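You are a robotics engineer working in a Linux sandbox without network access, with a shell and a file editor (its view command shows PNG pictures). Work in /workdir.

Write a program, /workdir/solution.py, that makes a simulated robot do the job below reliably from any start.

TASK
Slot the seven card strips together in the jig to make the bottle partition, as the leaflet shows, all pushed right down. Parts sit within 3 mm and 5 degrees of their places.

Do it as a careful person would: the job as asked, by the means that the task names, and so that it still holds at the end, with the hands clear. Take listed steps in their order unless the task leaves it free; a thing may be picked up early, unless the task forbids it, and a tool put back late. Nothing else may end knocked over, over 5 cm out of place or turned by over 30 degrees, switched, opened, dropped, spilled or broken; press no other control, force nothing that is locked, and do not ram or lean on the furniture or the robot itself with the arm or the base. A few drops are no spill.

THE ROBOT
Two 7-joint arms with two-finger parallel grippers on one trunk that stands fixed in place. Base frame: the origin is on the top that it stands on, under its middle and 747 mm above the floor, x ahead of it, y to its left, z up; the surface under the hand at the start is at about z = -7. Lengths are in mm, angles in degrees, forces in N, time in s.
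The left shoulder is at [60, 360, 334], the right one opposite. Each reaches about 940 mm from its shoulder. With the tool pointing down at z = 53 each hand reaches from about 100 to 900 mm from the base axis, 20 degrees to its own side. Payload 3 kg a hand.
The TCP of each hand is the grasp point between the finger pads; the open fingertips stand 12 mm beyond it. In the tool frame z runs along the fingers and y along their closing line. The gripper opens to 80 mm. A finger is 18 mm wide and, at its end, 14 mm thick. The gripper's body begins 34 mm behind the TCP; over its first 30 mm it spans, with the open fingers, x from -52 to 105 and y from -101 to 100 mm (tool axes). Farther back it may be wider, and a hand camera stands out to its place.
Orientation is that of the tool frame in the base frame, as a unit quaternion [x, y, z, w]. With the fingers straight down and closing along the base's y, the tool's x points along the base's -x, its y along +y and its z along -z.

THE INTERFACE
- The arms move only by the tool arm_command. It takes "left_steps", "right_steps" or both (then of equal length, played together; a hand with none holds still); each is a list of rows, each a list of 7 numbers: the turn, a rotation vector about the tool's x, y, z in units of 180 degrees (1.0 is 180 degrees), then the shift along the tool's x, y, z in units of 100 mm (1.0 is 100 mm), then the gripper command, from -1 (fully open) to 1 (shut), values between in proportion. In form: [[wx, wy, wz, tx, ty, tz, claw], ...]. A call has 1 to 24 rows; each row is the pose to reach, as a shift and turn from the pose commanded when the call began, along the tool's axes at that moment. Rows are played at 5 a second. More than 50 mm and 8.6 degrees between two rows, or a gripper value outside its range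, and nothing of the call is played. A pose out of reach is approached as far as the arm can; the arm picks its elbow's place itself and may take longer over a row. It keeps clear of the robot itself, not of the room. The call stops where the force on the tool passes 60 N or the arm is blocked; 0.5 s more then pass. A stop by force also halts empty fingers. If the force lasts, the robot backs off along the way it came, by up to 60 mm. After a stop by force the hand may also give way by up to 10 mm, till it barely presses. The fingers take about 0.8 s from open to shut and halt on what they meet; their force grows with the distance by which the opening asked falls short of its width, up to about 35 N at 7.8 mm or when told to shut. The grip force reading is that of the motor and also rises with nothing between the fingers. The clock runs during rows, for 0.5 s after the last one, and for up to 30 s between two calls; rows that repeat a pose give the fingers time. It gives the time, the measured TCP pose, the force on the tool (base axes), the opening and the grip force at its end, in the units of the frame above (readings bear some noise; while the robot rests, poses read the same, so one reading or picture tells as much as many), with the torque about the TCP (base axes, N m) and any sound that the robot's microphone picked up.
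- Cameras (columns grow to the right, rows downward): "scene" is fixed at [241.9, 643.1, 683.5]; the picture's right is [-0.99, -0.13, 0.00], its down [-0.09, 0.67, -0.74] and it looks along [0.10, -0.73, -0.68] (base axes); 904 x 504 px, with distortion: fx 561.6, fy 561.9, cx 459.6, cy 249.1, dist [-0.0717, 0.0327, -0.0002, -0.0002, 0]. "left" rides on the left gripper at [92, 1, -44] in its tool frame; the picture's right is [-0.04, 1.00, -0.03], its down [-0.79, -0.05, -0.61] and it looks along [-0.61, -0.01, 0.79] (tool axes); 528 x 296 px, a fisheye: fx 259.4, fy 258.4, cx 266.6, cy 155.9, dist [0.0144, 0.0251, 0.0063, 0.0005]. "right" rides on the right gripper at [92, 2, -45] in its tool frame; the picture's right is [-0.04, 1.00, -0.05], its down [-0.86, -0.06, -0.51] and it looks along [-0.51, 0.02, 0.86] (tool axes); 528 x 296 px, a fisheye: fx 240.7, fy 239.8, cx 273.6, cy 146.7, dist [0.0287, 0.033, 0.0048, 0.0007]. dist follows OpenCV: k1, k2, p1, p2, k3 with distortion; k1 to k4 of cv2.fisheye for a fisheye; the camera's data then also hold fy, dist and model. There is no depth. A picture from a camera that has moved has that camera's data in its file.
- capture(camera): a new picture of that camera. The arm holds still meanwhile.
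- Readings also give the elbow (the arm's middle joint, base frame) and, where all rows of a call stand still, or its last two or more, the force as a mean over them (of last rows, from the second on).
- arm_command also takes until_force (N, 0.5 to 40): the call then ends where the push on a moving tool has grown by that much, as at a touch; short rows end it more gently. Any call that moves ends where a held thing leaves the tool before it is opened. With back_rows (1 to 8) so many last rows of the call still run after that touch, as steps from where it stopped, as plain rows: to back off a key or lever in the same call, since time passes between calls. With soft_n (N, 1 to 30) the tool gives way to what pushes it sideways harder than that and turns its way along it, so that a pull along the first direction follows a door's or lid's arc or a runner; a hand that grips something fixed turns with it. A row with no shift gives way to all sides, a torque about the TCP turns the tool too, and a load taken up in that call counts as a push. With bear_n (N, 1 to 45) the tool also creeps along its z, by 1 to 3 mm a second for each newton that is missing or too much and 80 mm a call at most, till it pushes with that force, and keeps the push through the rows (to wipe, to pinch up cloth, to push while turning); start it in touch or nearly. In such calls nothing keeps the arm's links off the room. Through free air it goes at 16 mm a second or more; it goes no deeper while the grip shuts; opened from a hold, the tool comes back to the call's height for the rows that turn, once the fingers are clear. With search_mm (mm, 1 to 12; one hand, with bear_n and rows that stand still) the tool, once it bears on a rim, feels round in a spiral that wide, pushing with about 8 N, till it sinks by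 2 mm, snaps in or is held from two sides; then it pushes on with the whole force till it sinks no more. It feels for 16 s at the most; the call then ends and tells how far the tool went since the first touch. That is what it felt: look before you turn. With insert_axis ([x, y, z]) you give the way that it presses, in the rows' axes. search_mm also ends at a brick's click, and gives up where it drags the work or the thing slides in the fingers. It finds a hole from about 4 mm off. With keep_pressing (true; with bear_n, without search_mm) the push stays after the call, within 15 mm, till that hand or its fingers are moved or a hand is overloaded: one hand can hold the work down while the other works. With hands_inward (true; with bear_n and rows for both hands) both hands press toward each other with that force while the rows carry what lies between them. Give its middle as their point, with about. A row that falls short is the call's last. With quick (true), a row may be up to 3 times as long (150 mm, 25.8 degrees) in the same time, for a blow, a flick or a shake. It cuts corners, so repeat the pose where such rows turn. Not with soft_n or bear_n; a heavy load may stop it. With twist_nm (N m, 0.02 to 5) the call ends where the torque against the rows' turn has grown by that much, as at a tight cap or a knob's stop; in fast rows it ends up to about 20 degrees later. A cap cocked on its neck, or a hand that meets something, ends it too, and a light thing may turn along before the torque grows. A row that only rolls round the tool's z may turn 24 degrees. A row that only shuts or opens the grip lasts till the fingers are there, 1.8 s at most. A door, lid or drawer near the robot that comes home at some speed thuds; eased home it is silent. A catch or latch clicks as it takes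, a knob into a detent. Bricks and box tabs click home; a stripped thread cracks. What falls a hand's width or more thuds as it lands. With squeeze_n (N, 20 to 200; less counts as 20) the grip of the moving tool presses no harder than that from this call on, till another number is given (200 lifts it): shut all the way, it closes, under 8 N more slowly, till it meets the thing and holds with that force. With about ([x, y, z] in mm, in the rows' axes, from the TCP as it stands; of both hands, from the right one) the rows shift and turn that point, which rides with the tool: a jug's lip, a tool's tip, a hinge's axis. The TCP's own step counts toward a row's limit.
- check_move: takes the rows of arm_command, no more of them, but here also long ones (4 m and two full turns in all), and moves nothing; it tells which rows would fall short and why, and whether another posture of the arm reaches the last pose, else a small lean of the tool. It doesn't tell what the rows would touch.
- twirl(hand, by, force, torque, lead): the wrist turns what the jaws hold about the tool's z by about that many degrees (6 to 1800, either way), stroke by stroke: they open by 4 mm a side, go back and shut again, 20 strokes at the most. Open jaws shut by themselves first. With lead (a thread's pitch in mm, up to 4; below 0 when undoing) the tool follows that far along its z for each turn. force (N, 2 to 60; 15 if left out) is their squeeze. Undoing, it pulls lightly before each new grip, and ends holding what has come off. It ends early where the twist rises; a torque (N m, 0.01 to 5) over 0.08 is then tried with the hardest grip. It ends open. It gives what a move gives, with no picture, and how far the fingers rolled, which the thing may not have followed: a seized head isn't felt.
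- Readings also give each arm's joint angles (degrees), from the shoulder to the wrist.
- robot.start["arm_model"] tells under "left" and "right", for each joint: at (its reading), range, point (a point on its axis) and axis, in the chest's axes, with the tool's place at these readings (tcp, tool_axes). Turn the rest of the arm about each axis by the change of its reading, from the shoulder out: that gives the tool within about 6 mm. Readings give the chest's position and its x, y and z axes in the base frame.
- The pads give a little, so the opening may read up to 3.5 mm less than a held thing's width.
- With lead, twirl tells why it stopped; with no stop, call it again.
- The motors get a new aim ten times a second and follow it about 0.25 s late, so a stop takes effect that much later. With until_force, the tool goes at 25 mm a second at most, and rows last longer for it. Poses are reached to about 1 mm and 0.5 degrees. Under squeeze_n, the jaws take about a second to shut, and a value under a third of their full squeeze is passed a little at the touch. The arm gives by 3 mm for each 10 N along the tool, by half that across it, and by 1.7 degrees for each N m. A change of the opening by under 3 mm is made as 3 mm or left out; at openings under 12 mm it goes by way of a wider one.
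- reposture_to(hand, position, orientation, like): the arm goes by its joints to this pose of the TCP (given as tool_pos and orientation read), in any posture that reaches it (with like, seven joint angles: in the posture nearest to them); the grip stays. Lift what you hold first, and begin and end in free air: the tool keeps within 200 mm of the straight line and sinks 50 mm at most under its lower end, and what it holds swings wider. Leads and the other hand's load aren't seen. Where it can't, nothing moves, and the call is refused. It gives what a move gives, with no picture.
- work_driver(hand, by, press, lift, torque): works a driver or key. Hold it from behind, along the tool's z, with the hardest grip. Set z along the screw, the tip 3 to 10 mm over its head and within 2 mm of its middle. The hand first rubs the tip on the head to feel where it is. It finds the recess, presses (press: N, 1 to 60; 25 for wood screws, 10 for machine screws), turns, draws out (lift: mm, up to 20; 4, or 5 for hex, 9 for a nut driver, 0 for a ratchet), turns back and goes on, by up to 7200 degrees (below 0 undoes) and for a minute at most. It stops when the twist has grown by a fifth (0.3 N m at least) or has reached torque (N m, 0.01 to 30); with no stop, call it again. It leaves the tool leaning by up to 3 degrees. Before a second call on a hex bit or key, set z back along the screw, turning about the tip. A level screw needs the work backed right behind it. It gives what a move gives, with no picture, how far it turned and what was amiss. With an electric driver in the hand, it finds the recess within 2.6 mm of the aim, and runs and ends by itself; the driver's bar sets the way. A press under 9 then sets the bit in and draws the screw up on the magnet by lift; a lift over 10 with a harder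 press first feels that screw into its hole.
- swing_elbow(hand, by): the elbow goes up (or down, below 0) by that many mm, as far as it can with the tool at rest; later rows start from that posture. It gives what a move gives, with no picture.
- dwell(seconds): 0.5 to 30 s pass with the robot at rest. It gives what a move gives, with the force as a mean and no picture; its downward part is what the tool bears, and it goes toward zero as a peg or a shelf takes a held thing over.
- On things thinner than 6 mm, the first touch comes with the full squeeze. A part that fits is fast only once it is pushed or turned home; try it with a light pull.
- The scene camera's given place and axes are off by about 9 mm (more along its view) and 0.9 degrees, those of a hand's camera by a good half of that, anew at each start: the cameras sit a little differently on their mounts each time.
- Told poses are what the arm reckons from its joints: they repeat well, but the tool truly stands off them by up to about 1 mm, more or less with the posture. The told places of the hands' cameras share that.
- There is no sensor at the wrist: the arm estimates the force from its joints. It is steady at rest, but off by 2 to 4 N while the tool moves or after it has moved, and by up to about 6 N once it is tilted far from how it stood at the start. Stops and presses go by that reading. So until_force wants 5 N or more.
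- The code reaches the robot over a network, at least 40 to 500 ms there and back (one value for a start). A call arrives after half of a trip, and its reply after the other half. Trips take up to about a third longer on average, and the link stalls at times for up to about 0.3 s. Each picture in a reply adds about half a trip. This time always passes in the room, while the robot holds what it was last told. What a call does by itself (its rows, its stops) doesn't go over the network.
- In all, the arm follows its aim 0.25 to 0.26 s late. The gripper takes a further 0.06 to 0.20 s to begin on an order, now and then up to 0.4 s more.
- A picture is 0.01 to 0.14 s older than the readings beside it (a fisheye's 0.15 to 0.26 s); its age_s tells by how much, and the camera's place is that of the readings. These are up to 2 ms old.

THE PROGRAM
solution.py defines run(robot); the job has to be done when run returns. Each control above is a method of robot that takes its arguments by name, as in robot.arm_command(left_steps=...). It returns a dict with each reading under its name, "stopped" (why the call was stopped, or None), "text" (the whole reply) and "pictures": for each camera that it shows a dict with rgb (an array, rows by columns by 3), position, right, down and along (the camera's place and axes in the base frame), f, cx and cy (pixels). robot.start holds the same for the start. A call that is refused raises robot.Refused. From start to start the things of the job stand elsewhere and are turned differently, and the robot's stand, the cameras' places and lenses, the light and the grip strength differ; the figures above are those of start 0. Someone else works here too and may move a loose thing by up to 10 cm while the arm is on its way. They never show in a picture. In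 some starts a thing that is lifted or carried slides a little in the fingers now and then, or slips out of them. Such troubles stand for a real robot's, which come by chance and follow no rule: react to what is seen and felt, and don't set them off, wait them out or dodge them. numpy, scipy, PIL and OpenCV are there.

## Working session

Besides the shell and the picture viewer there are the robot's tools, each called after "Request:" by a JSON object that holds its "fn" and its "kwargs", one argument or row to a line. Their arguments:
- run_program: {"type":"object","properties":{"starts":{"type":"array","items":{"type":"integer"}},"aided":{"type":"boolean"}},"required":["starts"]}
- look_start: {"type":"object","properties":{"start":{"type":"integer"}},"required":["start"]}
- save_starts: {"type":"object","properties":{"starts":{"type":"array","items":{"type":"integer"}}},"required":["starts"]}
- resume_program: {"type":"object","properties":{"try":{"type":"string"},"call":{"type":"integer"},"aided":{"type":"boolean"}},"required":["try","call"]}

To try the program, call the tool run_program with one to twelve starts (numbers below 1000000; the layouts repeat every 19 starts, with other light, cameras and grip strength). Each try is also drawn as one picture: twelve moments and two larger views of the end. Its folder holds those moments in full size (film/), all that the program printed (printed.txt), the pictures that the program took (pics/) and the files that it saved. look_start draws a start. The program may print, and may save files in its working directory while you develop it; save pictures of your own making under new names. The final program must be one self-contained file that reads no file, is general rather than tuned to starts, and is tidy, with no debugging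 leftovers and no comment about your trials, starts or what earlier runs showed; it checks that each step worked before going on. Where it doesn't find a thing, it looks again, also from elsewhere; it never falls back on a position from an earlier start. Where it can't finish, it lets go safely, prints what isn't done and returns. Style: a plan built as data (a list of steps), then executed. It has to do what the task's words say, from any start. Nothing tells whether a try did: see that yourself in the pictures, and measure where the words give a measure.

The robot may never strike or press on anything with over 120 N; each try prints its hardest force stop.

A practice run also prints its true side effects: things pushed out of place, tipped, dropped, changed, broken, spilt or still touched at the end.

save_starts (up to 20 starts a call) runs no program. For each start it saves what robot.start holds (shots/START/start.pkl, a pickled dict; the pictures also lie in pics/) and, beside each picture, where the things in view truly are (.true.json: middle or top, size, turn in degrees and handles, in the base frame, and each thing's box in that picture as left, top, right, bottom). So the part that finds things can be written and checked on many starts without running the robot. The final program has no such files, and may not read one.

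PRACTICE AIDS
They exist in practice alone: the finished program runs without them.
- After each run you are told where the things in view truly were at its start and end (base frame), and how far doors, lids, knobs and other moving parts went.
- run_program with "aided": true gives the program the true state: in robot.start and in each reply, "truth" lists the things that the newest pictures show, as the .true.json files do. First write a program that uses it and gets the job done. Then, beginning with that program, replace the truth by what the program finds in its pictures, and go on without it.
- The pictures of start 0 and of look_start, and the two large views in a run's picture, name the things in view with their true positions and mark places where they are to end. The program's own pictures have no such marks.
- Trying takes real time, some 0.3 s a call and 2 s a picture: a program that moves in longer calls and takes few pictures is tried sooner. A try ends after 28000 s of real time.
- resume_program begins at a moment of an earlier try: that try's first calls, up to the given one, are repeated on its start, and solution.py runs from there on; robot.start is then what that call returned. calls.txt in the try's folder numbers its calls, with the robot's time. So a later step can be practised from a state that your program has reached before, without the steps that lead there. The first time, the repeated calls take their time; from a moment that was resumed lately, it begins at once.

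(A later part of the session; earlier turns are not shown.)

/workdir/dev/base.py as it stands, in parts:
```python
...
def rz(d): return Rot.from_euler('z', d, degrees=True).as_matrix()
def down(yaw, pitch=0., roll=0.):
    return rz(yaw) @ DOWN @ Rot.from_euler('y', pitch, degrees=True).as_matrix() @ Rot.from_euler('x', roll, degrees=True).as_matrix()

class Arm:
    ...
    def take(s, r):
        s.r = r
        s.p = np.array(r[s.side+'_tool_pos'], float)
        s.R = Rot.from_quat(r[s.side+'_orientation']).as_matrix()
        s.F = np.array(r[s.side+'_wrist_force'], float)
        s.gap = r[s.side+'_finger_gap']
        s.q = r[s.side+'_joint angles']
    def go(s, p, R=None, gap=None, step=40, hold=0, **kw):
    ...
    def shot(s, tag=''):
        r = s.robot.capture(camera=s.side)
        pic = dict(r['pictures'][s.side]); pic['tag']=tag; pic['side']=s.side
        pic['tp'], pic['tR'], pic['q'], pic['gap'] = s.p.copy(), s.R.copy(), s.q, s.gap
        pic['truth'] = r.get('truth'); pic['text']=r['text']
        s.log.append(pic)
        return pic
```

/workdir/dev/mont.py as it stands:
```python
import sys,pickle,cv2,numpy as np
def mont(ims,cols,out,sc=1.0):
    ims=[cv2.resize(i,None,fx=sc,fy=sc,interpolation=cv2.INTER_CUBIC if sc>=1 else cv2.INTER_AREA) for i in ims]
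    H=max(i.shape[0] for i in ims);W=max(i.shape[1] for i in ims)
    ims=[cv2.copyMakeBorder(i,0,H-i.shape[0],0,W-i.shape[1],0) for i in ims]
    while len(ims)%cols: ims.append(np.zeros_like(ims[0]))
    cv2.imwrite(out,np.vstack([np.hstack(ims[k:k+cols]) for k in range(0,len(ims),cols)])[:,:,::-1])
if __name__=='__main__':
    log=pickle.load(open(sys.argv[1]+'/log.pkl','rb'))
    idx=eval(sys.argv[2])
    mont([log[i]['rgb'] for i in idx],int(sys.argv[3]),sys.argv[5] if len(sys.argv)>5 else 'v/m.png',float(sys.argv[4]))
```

View /workdir/v/m1.png

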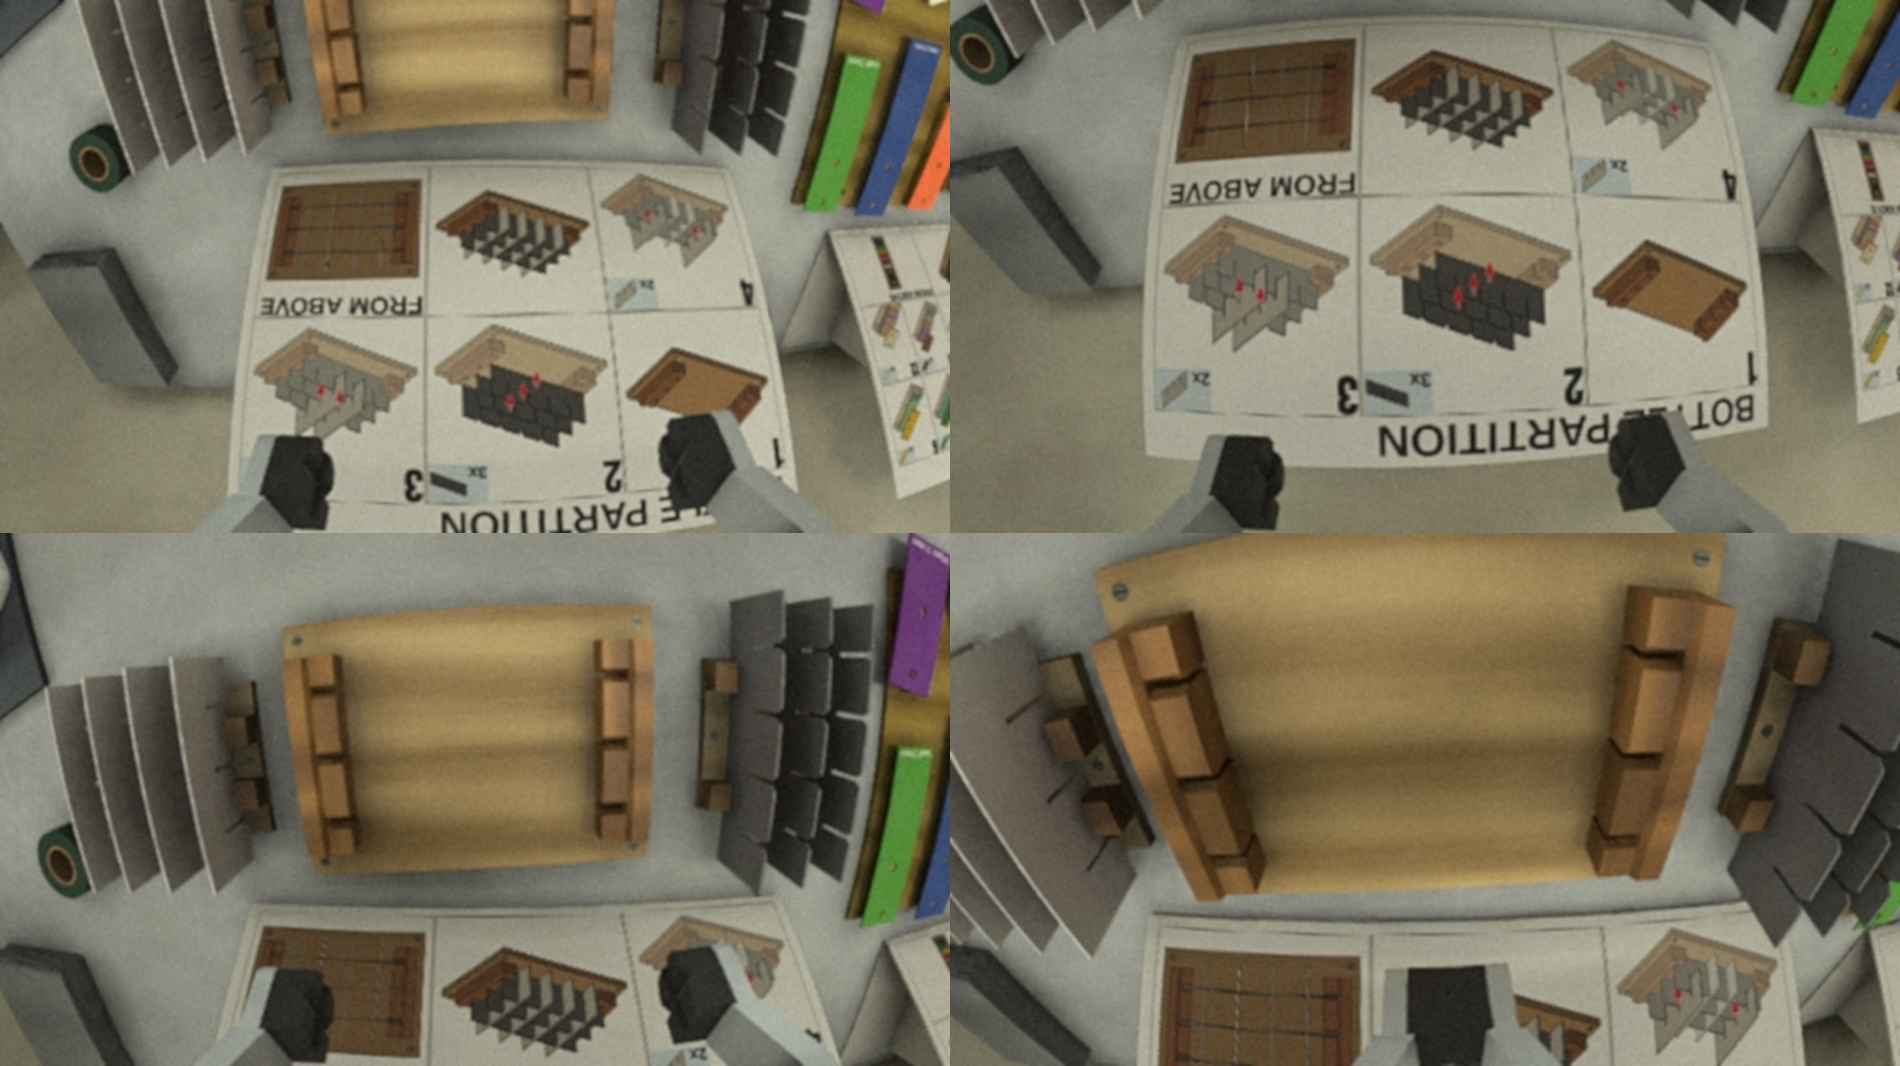

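View /workdir/v/m2.png

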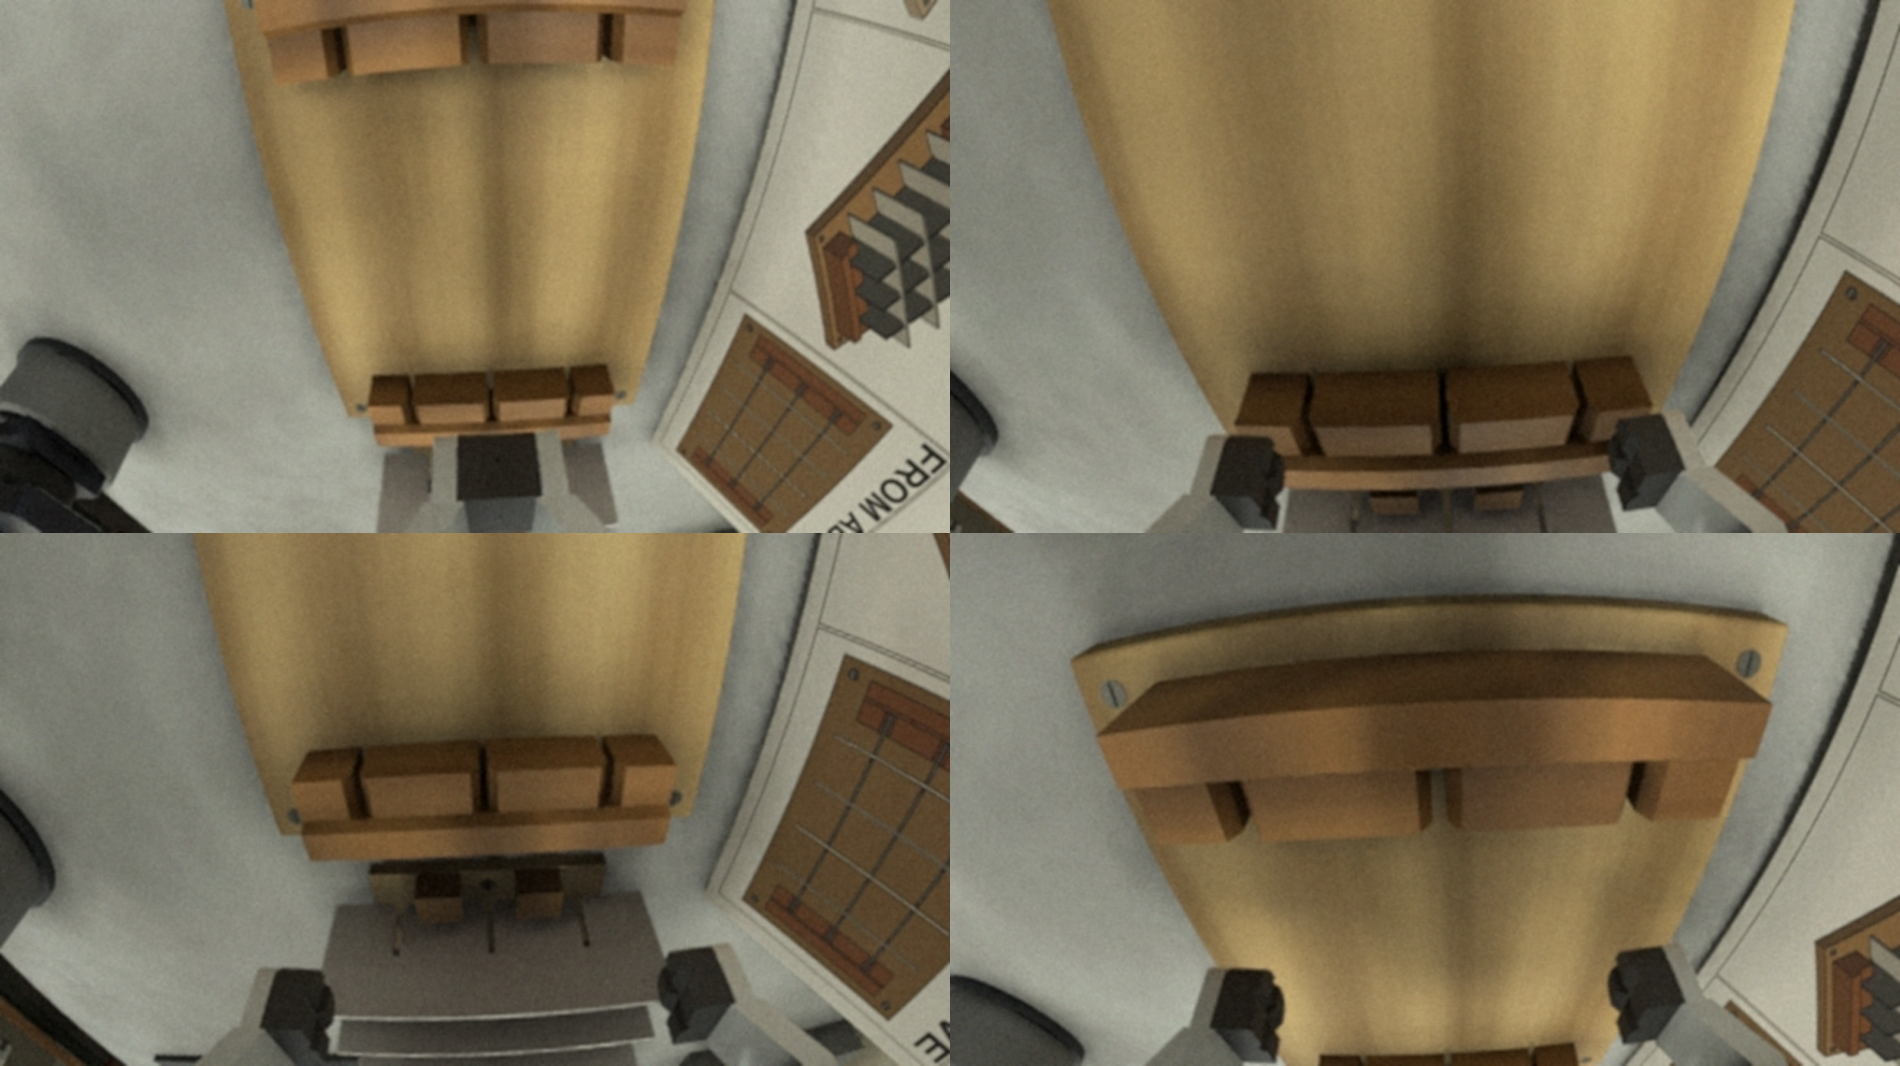

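View /workdir/v/m3.png

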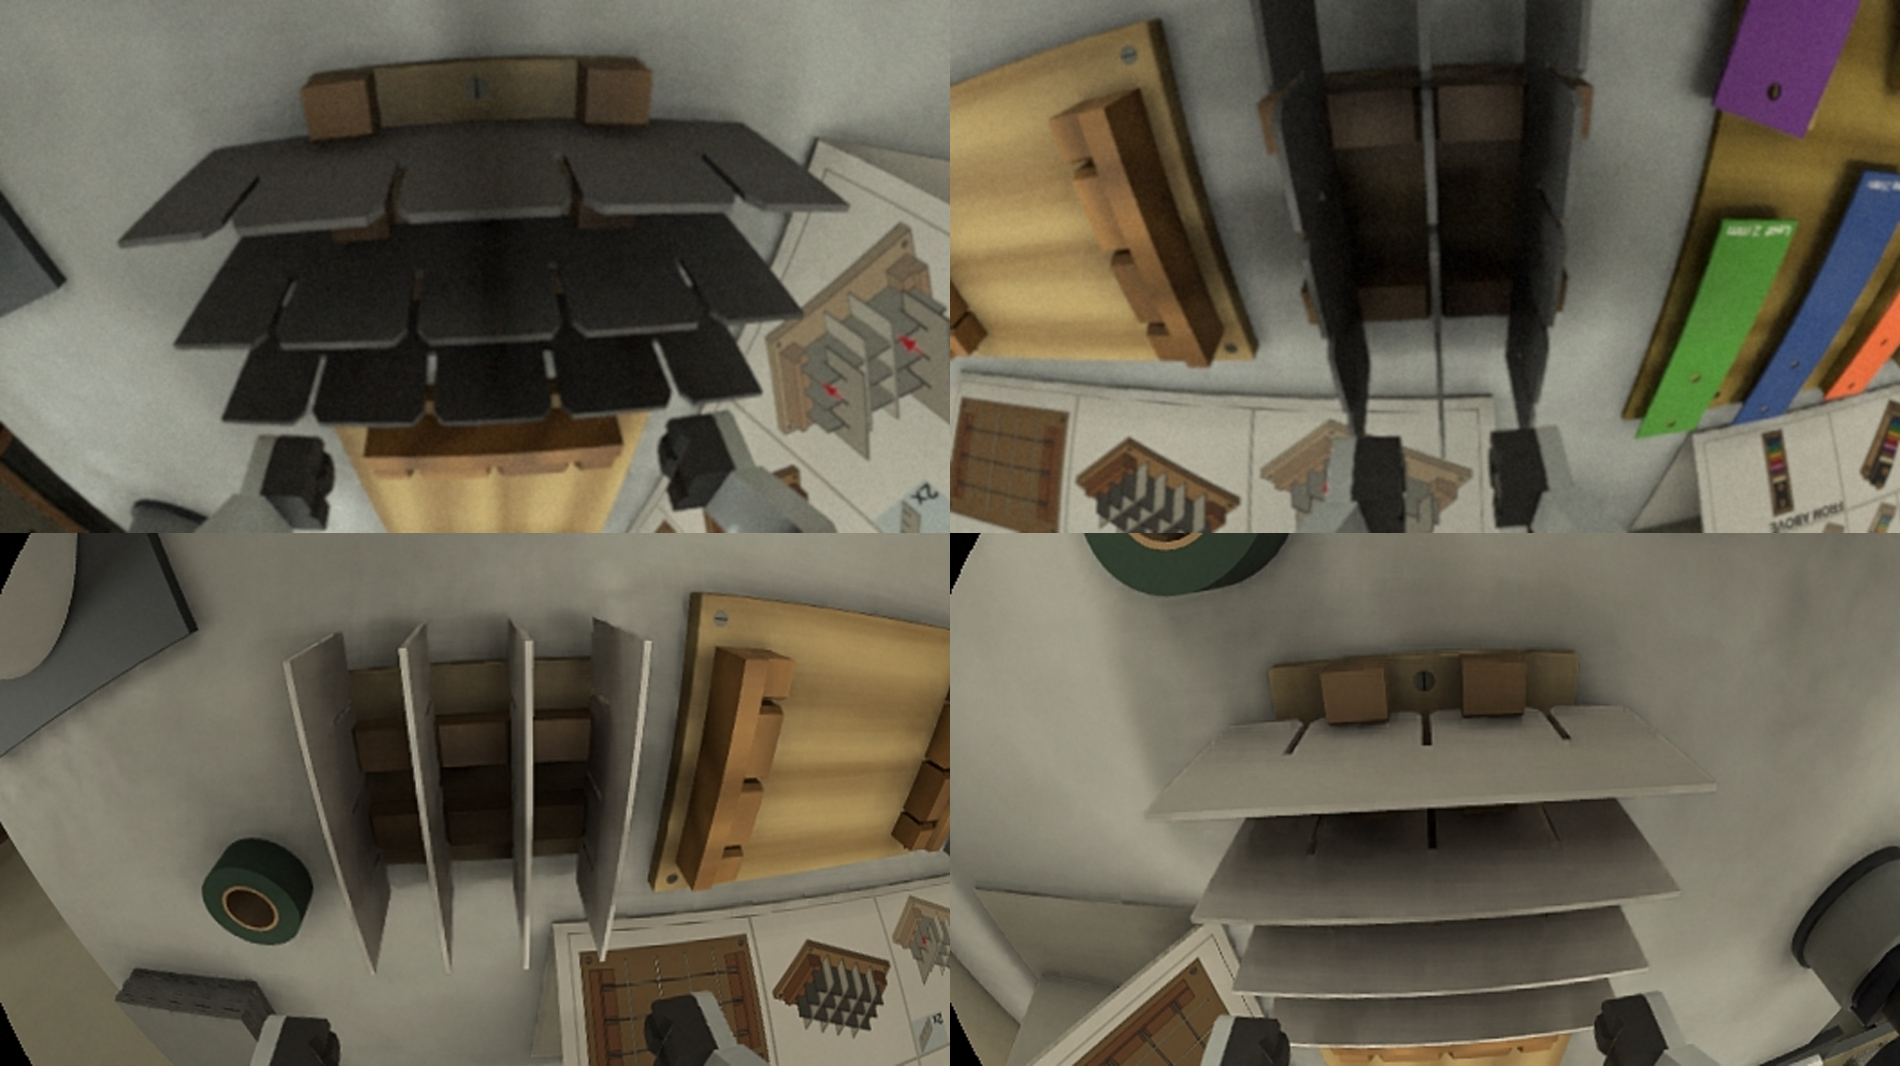

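```bash
cd /workdir; cat > dev/g1.py <<'EOF'
import pickle,numpy as np,cv2
from scipy.optimize import least_squares
from scipy.spatial.transform import Rotation as Rot
log=pickle.load(open('runs/002_start0/log.pkl','rb'))
def proj(pic,P,he=np.zeros(6)):
    R=np.stack([pic['right'],pic['down'],pic['along']],1)
    c=pic['position']+R@he[:3]; R=R@Rot.from_rotvec(he[3:],degrees=True).as_matrix()
    q=(np.atleast_2d(P)-c)@R
    r=np.hypot(q[:,0],q[:,1]); th=np.arctan2(r,q[:,2]); k=pic['dist']
    d=th*(1+k[0]*th**2+k[1]*th**4+k[2]*th**6+k[3]*th**8)/r
    return np.stack([pic['cx']+pic['f']*d*q[:,0],pic['cy']+pic['fy']*d*q[:,1]],1)
names='x y z yaw a b w0 w1 c hw c0 hc sx sy'.split()
x0=[312,41,1,-14,75,112,88,100,57,25,70,18,68,105]
# montage coords
def m(i,u,v): return i,((u%950+.5)/1.8-.5,(v%533+.5)/1.8-.5)
obs=[(m(2,297,640),'-sx,-sy,0'),(m(2,637,621),'-sx,sy,0'),(m(2,633,845),'sx,sy,0'),(m(2,325,860),'sx,-sy,0'),
(m(3,1120,592),'-sx,-sy,0'),(m(3,1701,557),'-sx,sy,0'),(m(3,1096,571),'-a,-b,0'),(m(2,283,629),'-a,-b,0'),(m(2,651,606),'-a,b,0'),(m(2,646,856),'a,b,0'),(m(2,314,872),'a,-b,0'),
(m(3,1092,645),'-c,-w1,hw'),(m(3,1734,605),'-c,w1,hw'),(m(3,1659,879),'c,w1,hw'),(m(3,1201,900),'c,-w1,hw'),(m(3,1222,900),'c,-w0,hw'),(m(3,1632,880),'c,w0,hw'),
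(m(3,1192,613),'-c,-c0,0'),(m(3,1629,587),'-c,c0,0'),(m(3,1165,621),'-c,-c0,hc'),
(m(4,362,407),'-sx,-sy,0'),(m(4,620,394),'sx,-sy,0'),(m(4,275,82),'-c,c0,hc'),(m(4,675,63),'c,c0,hc'),
(m(5,1250,374),'-c,-c0,0'),(m(5,1633,357),'c,-c0,0'),
(m(6,294,816),'-sx,-sy,0'),(m(6,675,797),'sx,-sy,0'),(m(6,309,860),'-c,-w1,hw'),(m(6,665,841),'c,-w1,hw'),(m(6,302,835),'-c,-w0,hw'),(m(6,670,815),'c,-w0,hw'),(m(6,308,752),'-c,-c0,0'),(m(6,657,735),'c,-c0,0'),(m(6,292,783),'-c,-c0,hc'),(m(6,675,764),'c,-c0,hc'),
(m(7,1113,693),'-sx,sy,0'),(m(7,1748,662),'sx,sy,0'),(m(7,1072,661),'-a,b,0'),(m(7,1787,627),'a,b,0'),(m(7,1098,738),'-c,w1,hw'),(m(7,1772,704),'c,w1,hw'),(m(7,1118,788),'-c,w0,hw'),(m(7,1757,757),'c,w0,hw'),(m(7,1160,681),'-c,w1,0'),(m(7,1706,656),'c,w1,0'),(m(7,1152,843),'-c,c0,hc'),(m(7,1718,816),'c,c0,hc')]
def res(x):
    d=dict(zip(names,x)); he=x[len(names):]; o=[]
    M=Rot.from_euler('z',d['yaw'],degrees=True).as_matrix()
    for (i,uv),e in obs:
        o+=list(proj(log[i],M@np.array(eval(e,{},d))+x[:3],he)[0]-uv)
    return np.r_[o,he[:3]/5,he[3:]/.5]
r=least_squares(res,np.r_[x0,np.zeros(6)],loss='soft_l1')
print(dict(zip(names,r.x.round(2).tolist())),r.x[-6:].round(2)); print(r.fun.round(1))
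for p in log:
    R=np.stack([p['right'],p['down'],p['along']],1)
    print(p['tag'],(p['tR'].T@(p['position']-p['tp'])).round(2),Rot.from_matrix(p['tR'].T@R).as_rotvec(degrees=True).round(2))
EOF
python3 dev/g1.py
```

```text
{'x': 311.07, 'y': 36.44, 'z': 5.42, 'yaw': -14.0, 'a': 78.17, 'b': 108.48, 'w0': 89.23, 'w1': 99.86, 'c': 57.71, 'hw': 23.46, 'c0': 73.04, 'hc': 19.76, 'sx': 69.62, 'sy': 99.42} [-0.87  1.08 -1.81  0.08  0.14  0.26]
[ 0.4  0.  -0.  -0.2  0.5 -0.3  0.3  0.3 -0.1 -0.4  0.3  0.  -1.5  1.5
 -0.2 -0.5 -0.1  0.6  0.1 -0.2  0.5  0.5 -0.8 -0.4  0.8  1.  -0.4 -0.2
 -1.1  0.9 -1.   0.9  2.5  0.5 -0.  -1.8  0.2 -1.7  0.2  2.3 -0.3  0.3
  0.6  0.4  0.7 -0.   0.8 -0.2  0.6 -1.2 -0.8 -2.1  0.9 -0.3 -0.6  0.1
  0.3 -0.8 -0.1  0.3 -0.8 -0.8  0.9  0.4 -0.1 -0.6 -0.6 -0.5 -1.2  0.4
  1.4  0.7  0.2 -0.   0.2  0.3 -0.5  0.3 -0.2  0.2 -0.4 -0.7 -0.5  0.3
  0.8 -0.1 -1.8 -0.1 -1.9  1.3 -0.3  0.7  3.8 -0.4  0.5 -0.9 -0.2  0.2
 -0.4  0.2  0.3  0.5]
high [ 91.29  -0.28 -43.62] [-29.94 -29.13  89.27]
leaf [ 91.46  -0.76 -43.68] [-30.06 -29.01  89.33]
mid [ 91.48  -0.17 -43.71] [-29.96 -29.17  89.3 ]
low [ 91.37  -0.43 -43.74] [-30.05 -29.09  89.33]
low-90 [ 91.43  -0.75 -43.56] [-30.14 -29.15  89.21]
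comb [ 91.6   -0.64 -43.86] [-30.09 -29.24  89.29]
comb [ 91.6   -0.64 -43.76] [-30.11 -29.21  89.27]
comb2 [ 91.42  -0.82 -43.83] [-30.04 -29.14  89.15]
longs [ 91.52  -0.43 -43.93] [-30.03 -29.15  89.13]
longs2 [ 91.57  -0.43 -43.99] [-29.98 -29.11  89.38]
shorts [ 92.55   1.04 -45.32] [-25.81 -22.19  90.27]
shorts2 [ 92.56   1.34 -45.17] [-25.82 -22.14  90.41]
jig [ 92.57   0.93 -45.12] [-25.82 -22.26  90.35]
```

```bash
cd /workdir; cat > dev/e2.py <<'EOF'
def run(robot):
    log=[]
    L=Arm(robot,'left',log); A=Arm(robot,'right',log)
    J=np.array([311.,36.4,5]); yaw=-14
    M=rz(yaw)
    L.go([400,400,350],down(0))
    def v(p,y,pt=0,rl=0,gap=None):
        A.go(J+M@p,down(yaw+y,pt,rl),gap=gap,hold=3); A.shot()
    v([20,0,180],0,15,gap=80)
    for k in range(3):
        r=robot.dwell(seconds=.5); A.take(r); print(A.p, r['right_orientation'],A.F); p=A.shot(); print(p['position'],p['along'])
    v([0,-80,60],0)
    v([-20,-80,45],0,-25,gap=0)
    v([-20,80,45],0,-25)
    v([0,85,50],0)
    v([0,50,50],90,gap=80)
    v([0,50,40],90,-25)
    v([0,-10,45],90)
    v([0,-30,45],90)
    v([0,30,170],90,15)
    v([0,-30,170],-90,15)
    v([0,0,170],45,15)
    v([0,0,170],-45,15)
    v([0,0,150],0,0,20)
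    v([0,0,150],0,0,-20)
    v([0,150,90],90,-20)
    v([0,160,80],90,0)
    v([0,0,130],90,0)
    v([0,0,130],0,0)
    v([0,-150,90],-90,-20)
    pickle.dump(log,open('log.pkl','wb'))
EOF
cat dev/base.py dev/e2.py > solution.py
```

```text
(no output)
```

Request:
{"fn": "run_program", "kwargs": {
  "starts": [0],
  "aided": true
}}

```text
start 0: the program ran to its end; ended at 58 s after 48 calls; force stops 0; side effects: none; picture: runs/003_start0/film.png
truly, at the start (base frame, mm): long strip middle [367.0, 263.0, 29.0], turned -14.0 degrees; long strip middle [359.0, 230.0, 29.0], turned -14.0 degrees; long strip middle [351.0, 197.0, 29.0], turned -14.0 degrees; short strip middle [274.0, -114.0, 29.0], turned -14.0 degrees; short strip middle [266.0, -147.0, 29.0], turned -14.0 degrees; short strip middle [258.0, -179.0, 29.0], turned -14.0 degrees; short strip middle [250.0, -212.0, 29.0], turned -14.0 degrees; leaflet middle [516.0, 14.0, 118.0], turned -107.0 degrees; spine cloth roll middle [293.0, -301.0, 6.0], turned -115.0 degrees; green swatch middle [473.0, 347.0, 12.0], turned -104.0 degrees; spine cloth roll middle [673.0, 253.0, 6.0], turned -106.0 degrees; blue swatch middle [481.0, 424.0, 12.0], turned -104.0 degrees; cut board pile middle [454.0, -457.0, 10.0], turned -16.0 degrees; purple swatch middle [300.0, 384.0, 12.0], turned -115.0 degrees; orange swatch middle [516.0, 502.0, 12.0], turned -106.0 degrees
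truly, at the end (base frame, mm): long strip middle [367.0, 263.0, 29.0], turned -14.0 degrees; long strip middle [359.0, 230.0, 29.0], turned -14.0 degrees; long strip middle [351.0, 197.0, 29.0], turned -14.0 degrees; short strip middle [274.0, -114.0, 29.0], turned -14.0 degrees; short strip middle [266.0, -147.0, 29.0], turned -14.0 degrees; short strip middle [258.0, -179.0, 29.0], turned -14.0 degrees; short strip middle [250.0, -212.0, 29.0], turned -14.0 degrees; leaflet middle [516.0, 14.0, 118.0], turned -107.0 degrees; purple swatch middle [300.0, 384.0, 12.0], turned -115.0 degrees; green swatch middle [473.0, 347.0, 12.0], turned -104.0 degrees; blue swatch middle [481.0, 424.0, 12.0], turned -104.0 degrees; cream swatch middle [310.0, 460.0, 12.0], turned -81.0 degrees; red swatch middle [360.0, 532.0, 12.0], turned -104.0 degrees; orange swatch middle [516.0, 502.0, 12.0], turned -106.0 degrees; spine cloth roll middle [293.0, -301.0, 6.0], turned -115.0 degrees; binding nut middle [297.0, 602.0, -2.0], turned 88.0 degrees
[-1.3 -0.7 -1.6] gap 79.8 q [38.7, 30.6, 15.8, 143.8, -9.0, -16.2, -16.0] None []
right t 24.9 cmd [308.6  26.7  50. ] err [0.42 0.   0.  ] [-0.   0.   0.1] F [ 0.5  0.4 -0.8] gap 79.8 q [49.0, 20.2, 6.7, 143.7, -8.4, 16.5, -12.7] None []
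right t 26.5 cmd [303.7   7.3  50. ] err [ 0.36 -0.49  0.1 ] [-0.  -0.   0.1] F [-0.4  1.1 -0.1] gap 79.8 q [48.0, 18.4, 6.7, 147.2, -8.6, 14.7, -13.4] None []
right t 28.6 cmd [318.3  65.5 175. ] err [ 0.74 -0.61 -0.1 ] [-0.04  0.14  0.06] F [ 0.2 -1.  -1.5] gap 79.8 q [50.2, 12.0, 9.8, 125.9, -7.3, 57.1, -11.3] None []
right t 34.1 cmd [305.   12.4 175. ] err [0.1  0.15 0.2 ] [ 0.05  0.01 -0.02] F [-1.4  0.4 -2.4] gap 79.8 q [52.9, -4.5, 4.3, 157.1, 5.2, 12.5, -188.0] None []
right t 36.1 cmd [303.7   7.3 175. ] err [-0.14 -0.39 -0.1 ] [ 0.14 -0.05 -0.09] F [-1.5  0.8 -1.8] gap 79.8 q [86.2, -6.0, -30.3, 157.5, 9.2, 13.7, -208.8] None []
right t 38.9 cmd [311.   36.4 175. ] err [ -5.  -16.7  -0.4] [ -0.19  -0.29 -79.93] F [-1.3  0.3 -1.3] gap 79.8 q [141.3, -98.8, -85.3, 141.2, -84.7, 86.9, -208.6] None []
right t 42.6 cmd [311.   36.4 175. ] err [ -5.2 -16.7   0. ] [-2.000e-02  0.000e+00 -7.967e+01] F [-0.7  1.1 -2.2] gap 79.8 q [141.8, -72.2, -86.1, 147.8, -91.7, 71.7, -108.5] None []
right t 45.4 cmd [311.   36.4 155. ] err [ -5.6 -16.4   0.6] [-5.000e-02 -9.000e-02 -7.977e+01] F [ 1.2 -2.  -1. ] gap 79.8 q [146.7, -80.6, -91.0, 133.2, -64.1, 78.9, -169.9] None []
right t 47.7 cmd [311.   36.4 155. ] err [ -5.5 -16.1   0.4] [ 1.000e-02 -2.700e-01 -7.981e+01] F [ 0.3  1.3 -1.3] gap 79.8 q [151.5, -61.8, -88.6, 144.6, -90.1, 78.2, -147.9] None []
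right t 50.0 cmd [347.3 181.9  95. ] err [  47.11 -168.34   25.  ] [  12.13    8.58 -114.14] F [-1.1  1.5 -1.7] gap 79.8 q [153.0, -50.6, -102.1, 136.9, -89.9, 61.3, -208.9] None []
right t 51.0 cmd [349.7 191.6  85. ] err [  45.19 -177.85   34.6 ] [  19.88  -10.21 -116.58] F [-0.7  0.2 -1.2] gap 79.8 q [149.0, -61.3, -98.7, 137.5, -95.5, 67.3, -208.9] None []
right t 52.7 cmd [311.   36.4 135. ] err [-7.  52.9 -7.1] [  19.88  -10.21 -116.58] F [ 0.2  0.2 -0.8] gap 79.8 q [163.7, -81.0, -92.1, 134.5, -102.0, 90.0, -199.2] None []
right t 56.4 cmd [311.   36.4 135. ] err [-6.4 52.5 -7.4] [  19.85  -10.5  -116.53] F [ 0.   1.5 -2. ] gap 79.8 q [163.8, -81.7, -91.9, 134.4, -102.3, 90.8, -109.5] None []
right t 57.5 cmd [ 274.7 -109.1   95. ] err [ 27.49 200.24  30.7 ] [ 23.81 -27.09 -27.62] F [ 0.3  0.6 -1.8] gap 79.8 q [163.8, -98.6, -88.1, 135.1, -111.8, 104.4, -110.1] None []
```

```bash
cd /workdir; R=$(ls -d runs/* | tail -1); echo $R; head -9 $R/printed.txt; python3 dev/mont.py $R "[4,5,6,7]" 2 1.8 v/m1.png; python3 dev/mont.py $R "[9,10,18,22]" 2 1.8 v/m2.png
```

```text
runs/003_start0
left t 1.8 cmd [400. 400. 350.] err [-0.7  0.3  0.4] [-0.23 -0.11  0.  ] F [0.  0.7 0.6] gap 80.0 q [0.7, -38.8, -6.8, 151.7, -4.4, 66.8, -2.8] None []
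right t 4.2 cmd [330.4  31.6 185. ] err [ 0.39  0.24 -0.1 ] [-0.14 -0.27 -0.01] F [ 0.9 -1.5 -0.5] gap 80.0 q [34.5, 4.3, 17.4, 136.6, 16.8, 46.7, 53.6] None []
[330.8  31.6 184.8] [0.121, 0.984, 0.015, -0.127] [ 0.8 -1.5 -0.4]
[255.3  52.  252. ] [ 0.2694 -0.0426 -0.9621]
[330.8  31.6 184.8] [0.121, 0.984, 0.015, -0.127] [ 0.8 -1.5 -0.5]
[255.3  52.  252. ] [ 0.2694 -0.0426 -0.9621]
[330.8  31.6 184.8] [0.121, 0.984, 0.015, -0.127] [ 0.9 -1.5 -0.5]
[255.3  52.  252. ] [ 0.2694 -0.0426 -0.9621]
right t 9.9 cmd [291.6 -41.2  65. ] err [ 0.65  0.12 -0.1 ] [ 0.24  0.09 -0.25] F [-0.2 -0.2 -0.7] gap 80.0 q [41.5, 11.3, 10.4, 156.2, -8.3, 12.7, 74.0] None []
```

View /workdir/v/m1.png

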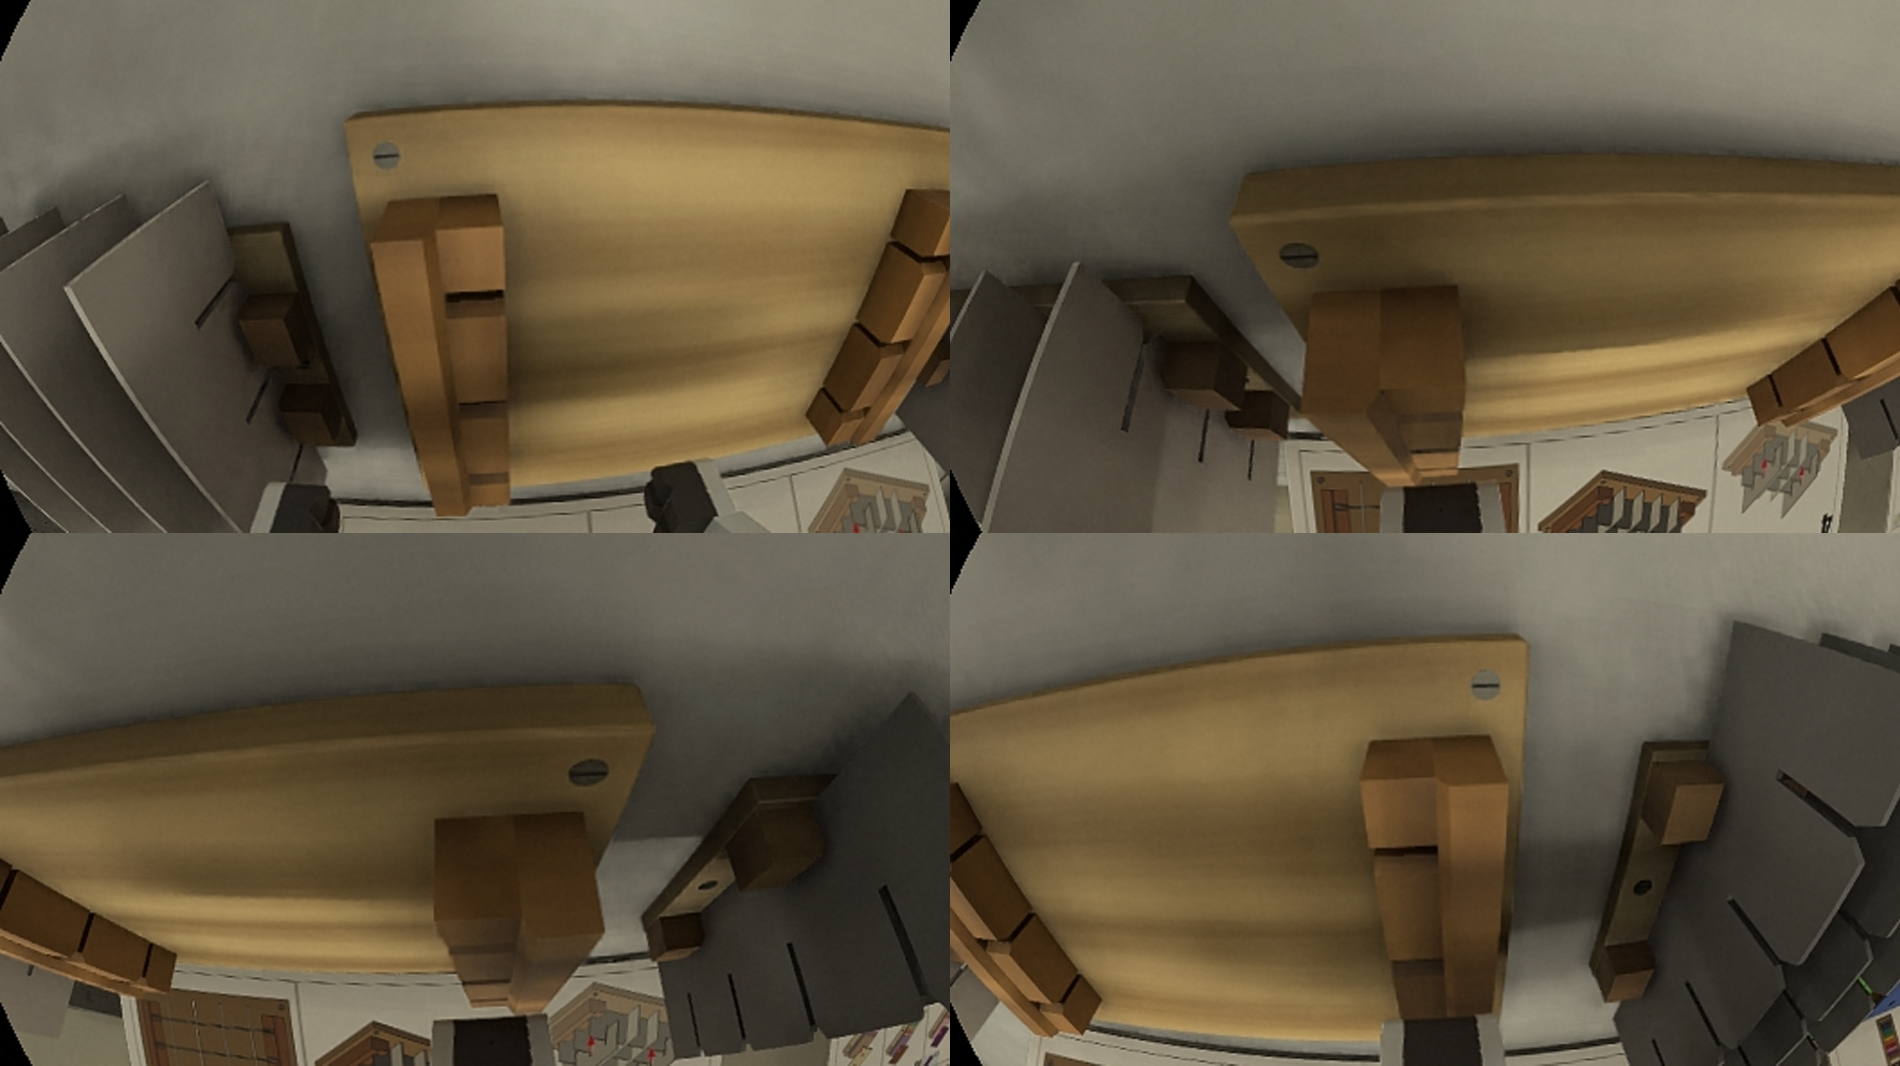

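View /workdir/v/m2.png

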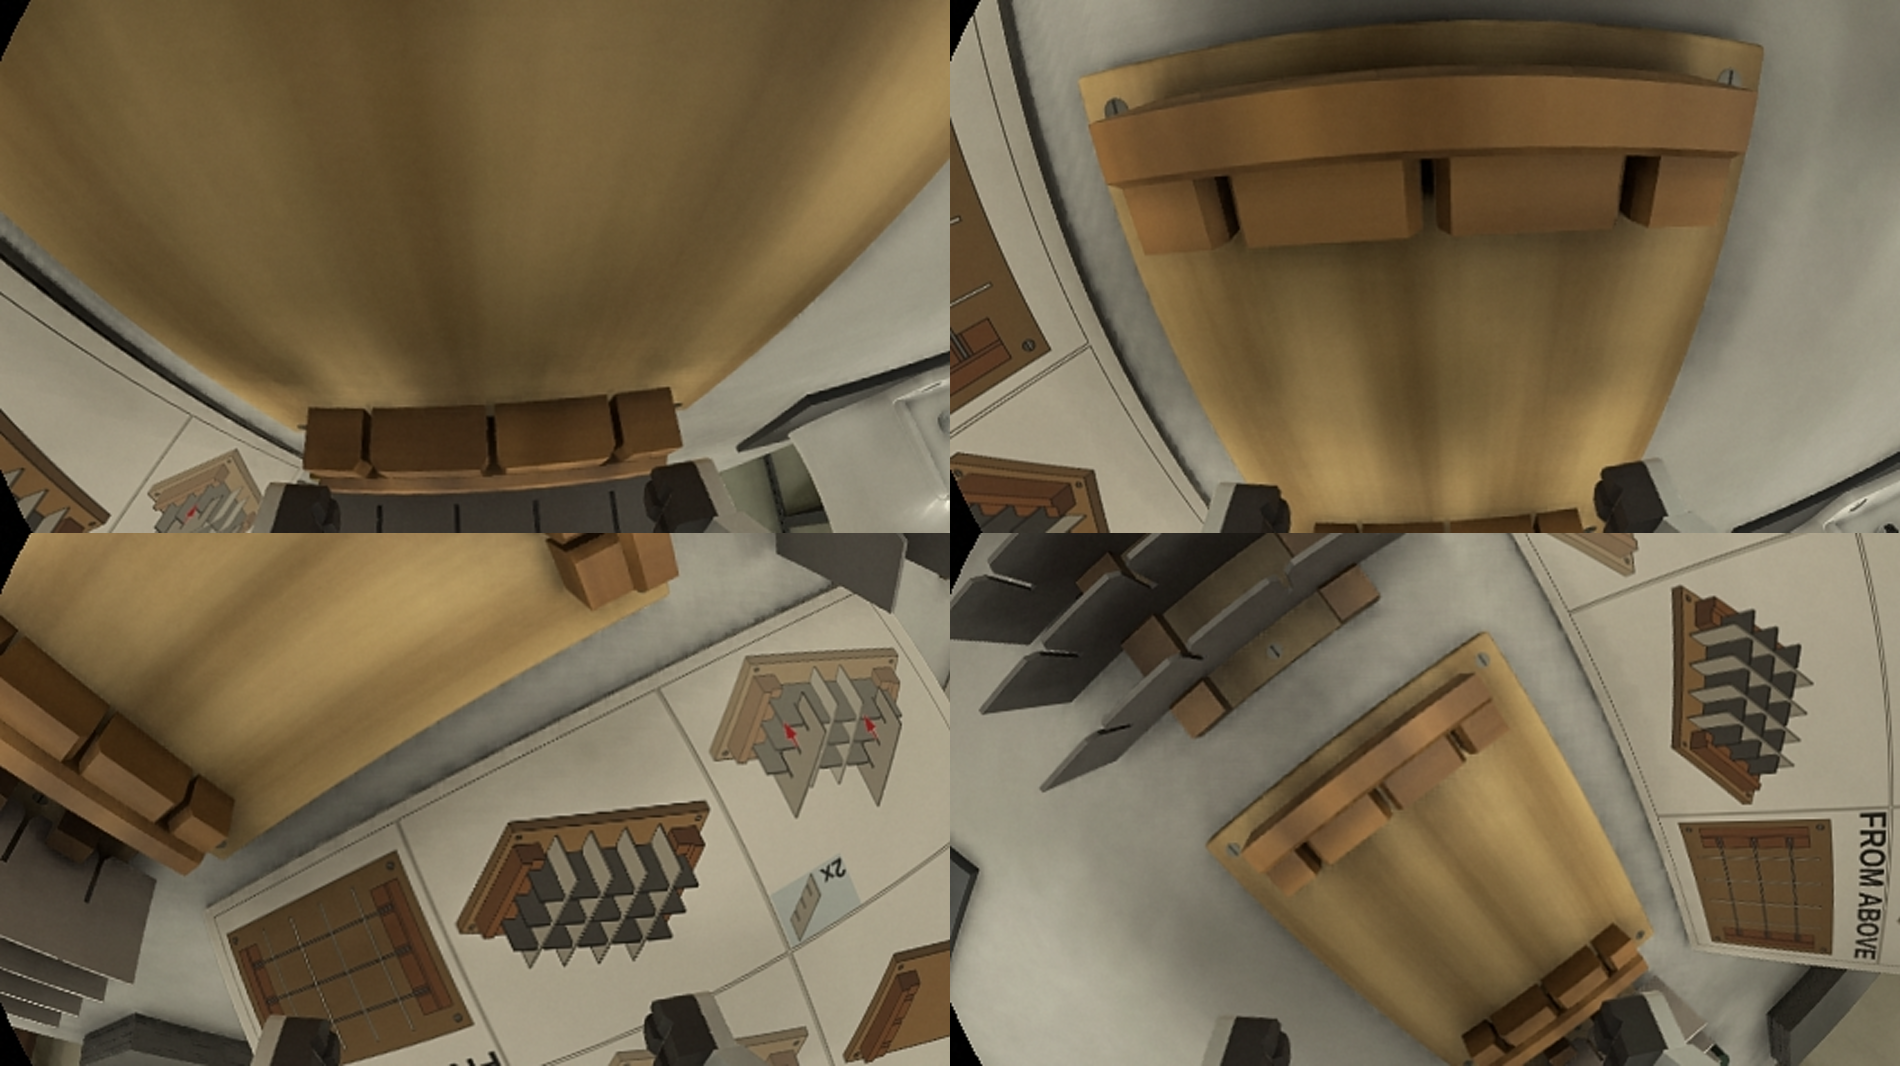

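```bash
cd /workdir; cat > dev/e3.py <<'EOF'
def run(robot):
    log=[]
    L=Arm(robot,'left',log); A=Arm(robot,'right',log)
    J=np.array([311.,36.4,5]); yaw=-14
    M=rz(yaw); up=np.array([0,0,1.])
    def tr(a):
        p=a.shot()
        for t in p['truth']:
            if 'strip' in t['name']:
                q=M.T@(t['centre']-J)
                if abs(q[1])<120 or q[2]>30: print('   T',t['name'],q.round(1),t['yaw'],t['tilt'],t['foot_top_z'])
    A.go([400,-400,350],down(0))
    for c,x in (([351,197],38),([359,230],0),([367,263],-38)):
        L.go([*c,140],down(yaw),gap=16)
        L.go([*c,80],hold=1)
        if x==38:
            for d in (.3,.3,.3,-.3,-.3,0,0,1,1): L.go(L.cp+[d,0,0])
            L.go([*c,80],hold=1)
        L.go([*c,52],step=10)
        L.go([*c,52],gap=0,hold=2); print(L.r['left_grip_force'])
        L.go([*c,135],step=15);tr(L)
        T=J+M@[x,0,51]
        L.go(T+80*up,down(yaw-90))
        L.go(T+30*up,hold=1);tr(L)
        print(L.go(T-3*up,step=4,until_force=8)['text'][:200]);tr(L)
        L.go(L.cp,gap=14,hold=1)
        L.go(T+80*up,down(yaw-90));tr(L)
    L.go([400,400,350],down(0))
    for c,y,o in (([274,-114],19,-19),([266,-147],-19,-19),([258,-179],57,0),([250,-212],-57,-19)):
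        c=(np.r_[c,0]+M@[o,0,0])[:2]
        A.go([*c,140],down(yaw),gap=16)
        A.go([*c,80],hold=1)
        A.go([*c,52],step=10)
        A.go([*c,52],gap=0,hold=2); print(A.r['right_grip_force'])
        A.go([*c,135],step=15);tr(A)
        T=J+M@[o,y,51]
        A.go(T+80*up,down(yaw))
        A.go(T+62*up,hold=1);tr(A)
        for z in (50,40,30,20,10,0,-3):
            if A.go(T+z*up,step=4,until_force=10)['stopped']: break
        tr(A)
        A.go(A.cp,gap=14,hold=1)
        A.go(T+80*up,down(yaw));tr(A)
    pickle.dump(log,open('log.pkl','wb'))
    print(' '*3000)
EOF
cat dev/base.py dev/e3.py > solution.py
```

```text
(no output)
```

Request:
{"fn": "run_program", "kwargs": {
  "starts": [0],
  "aided": true
}}

```text
start 0: the program ran to its end; ended at 147 s after 127 calls; force stops 0; side effects: none; picture: runs/004_start0/film.png
truly, at the start (base frame, mm): long strip middle [367.0, 263.0, 29.0], turned -14.0 degrees; long strip middle [359.0, 230.0, 29.0], turned -14.0 degrees; long strip middle [351.0, 197.0, 29.0], turned -14.0 degrees; short strip middle [274.0, -114.0, 29.0], turned -14.0 degrees; short strip middle [266.0, -147.0, 29.0], turned -14.0 degrees; short strip middle [258.0, -179.0, 29.0], turned -14.0 degrees; short strip middle [250.0, -212.0, 29.0], turned -14.0 degrees; leaflet middle [516.0, 14.0, 118.0], turned -107.0 degrees; spine cloth roll middle [293.0, -301.0, 6.0], turned -115.0 degrees; green swatch middle [473.0, 347.0, 12.0], turned -104.0 degrees; spine cloth roll middle [673.0, 253.0, 6.0], turned -106.0 degrees; blue swatch middle [481.0, 424.0, 12.0], turned -104.0 degrees; cut board pile middle [454.0, -457.0, 10.0], turned -16.0 degrees; purple swatch middle [300.0, 384.0, 12.0],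 turned -115.0 degrees; orange swatch middle [516.0, 502.0, 12.0], turned -106.0 degrees
truly, at the end (base frame, mm): long strip middle [275.0, 45.0, 33.0], turned -104.0 degrees; long strip middle [311.0, 36.0, 33.0], turned -104.0 degrees; long strip middle [348.0, 27.0, 33.0], turned -104.0 degrees; short strip middle [316.0, 55.0, 40.0], turned -14.0 degrees; short strip middle [307.0, 18.0, 40.0], turned -14.0 degrees; short strip middle [324.0, 92.0, 79.0], turned -14.0 degrees; short strip middle [250.0, -212.0, 29.0], turned -14.0 degrees; spine cloth roll middle [293.0, -301.0, 6.0], turned -115.0 degrees; leaflet middle [516.0, 14.0, 118.0], turned -107.0 degrees; blue swatch middle [481.0, 424.0, 12.0], turned -104.0 degrees; green swatch middle [473.0, 347.0, 12.0], turned -104.0 degrees; purple swatch middle [300.0, 384.0, 12.0], turned -115.0 degrees; orange swatch middle [516.0, 502.0, 12.0], turned -106.0 degrees; leaflet middle [718.0, 534.0, 118.0], turned -102.0 degrees; cut board pile middle [454.0, -457.0, 10.0], turned -16.0 degrees
```

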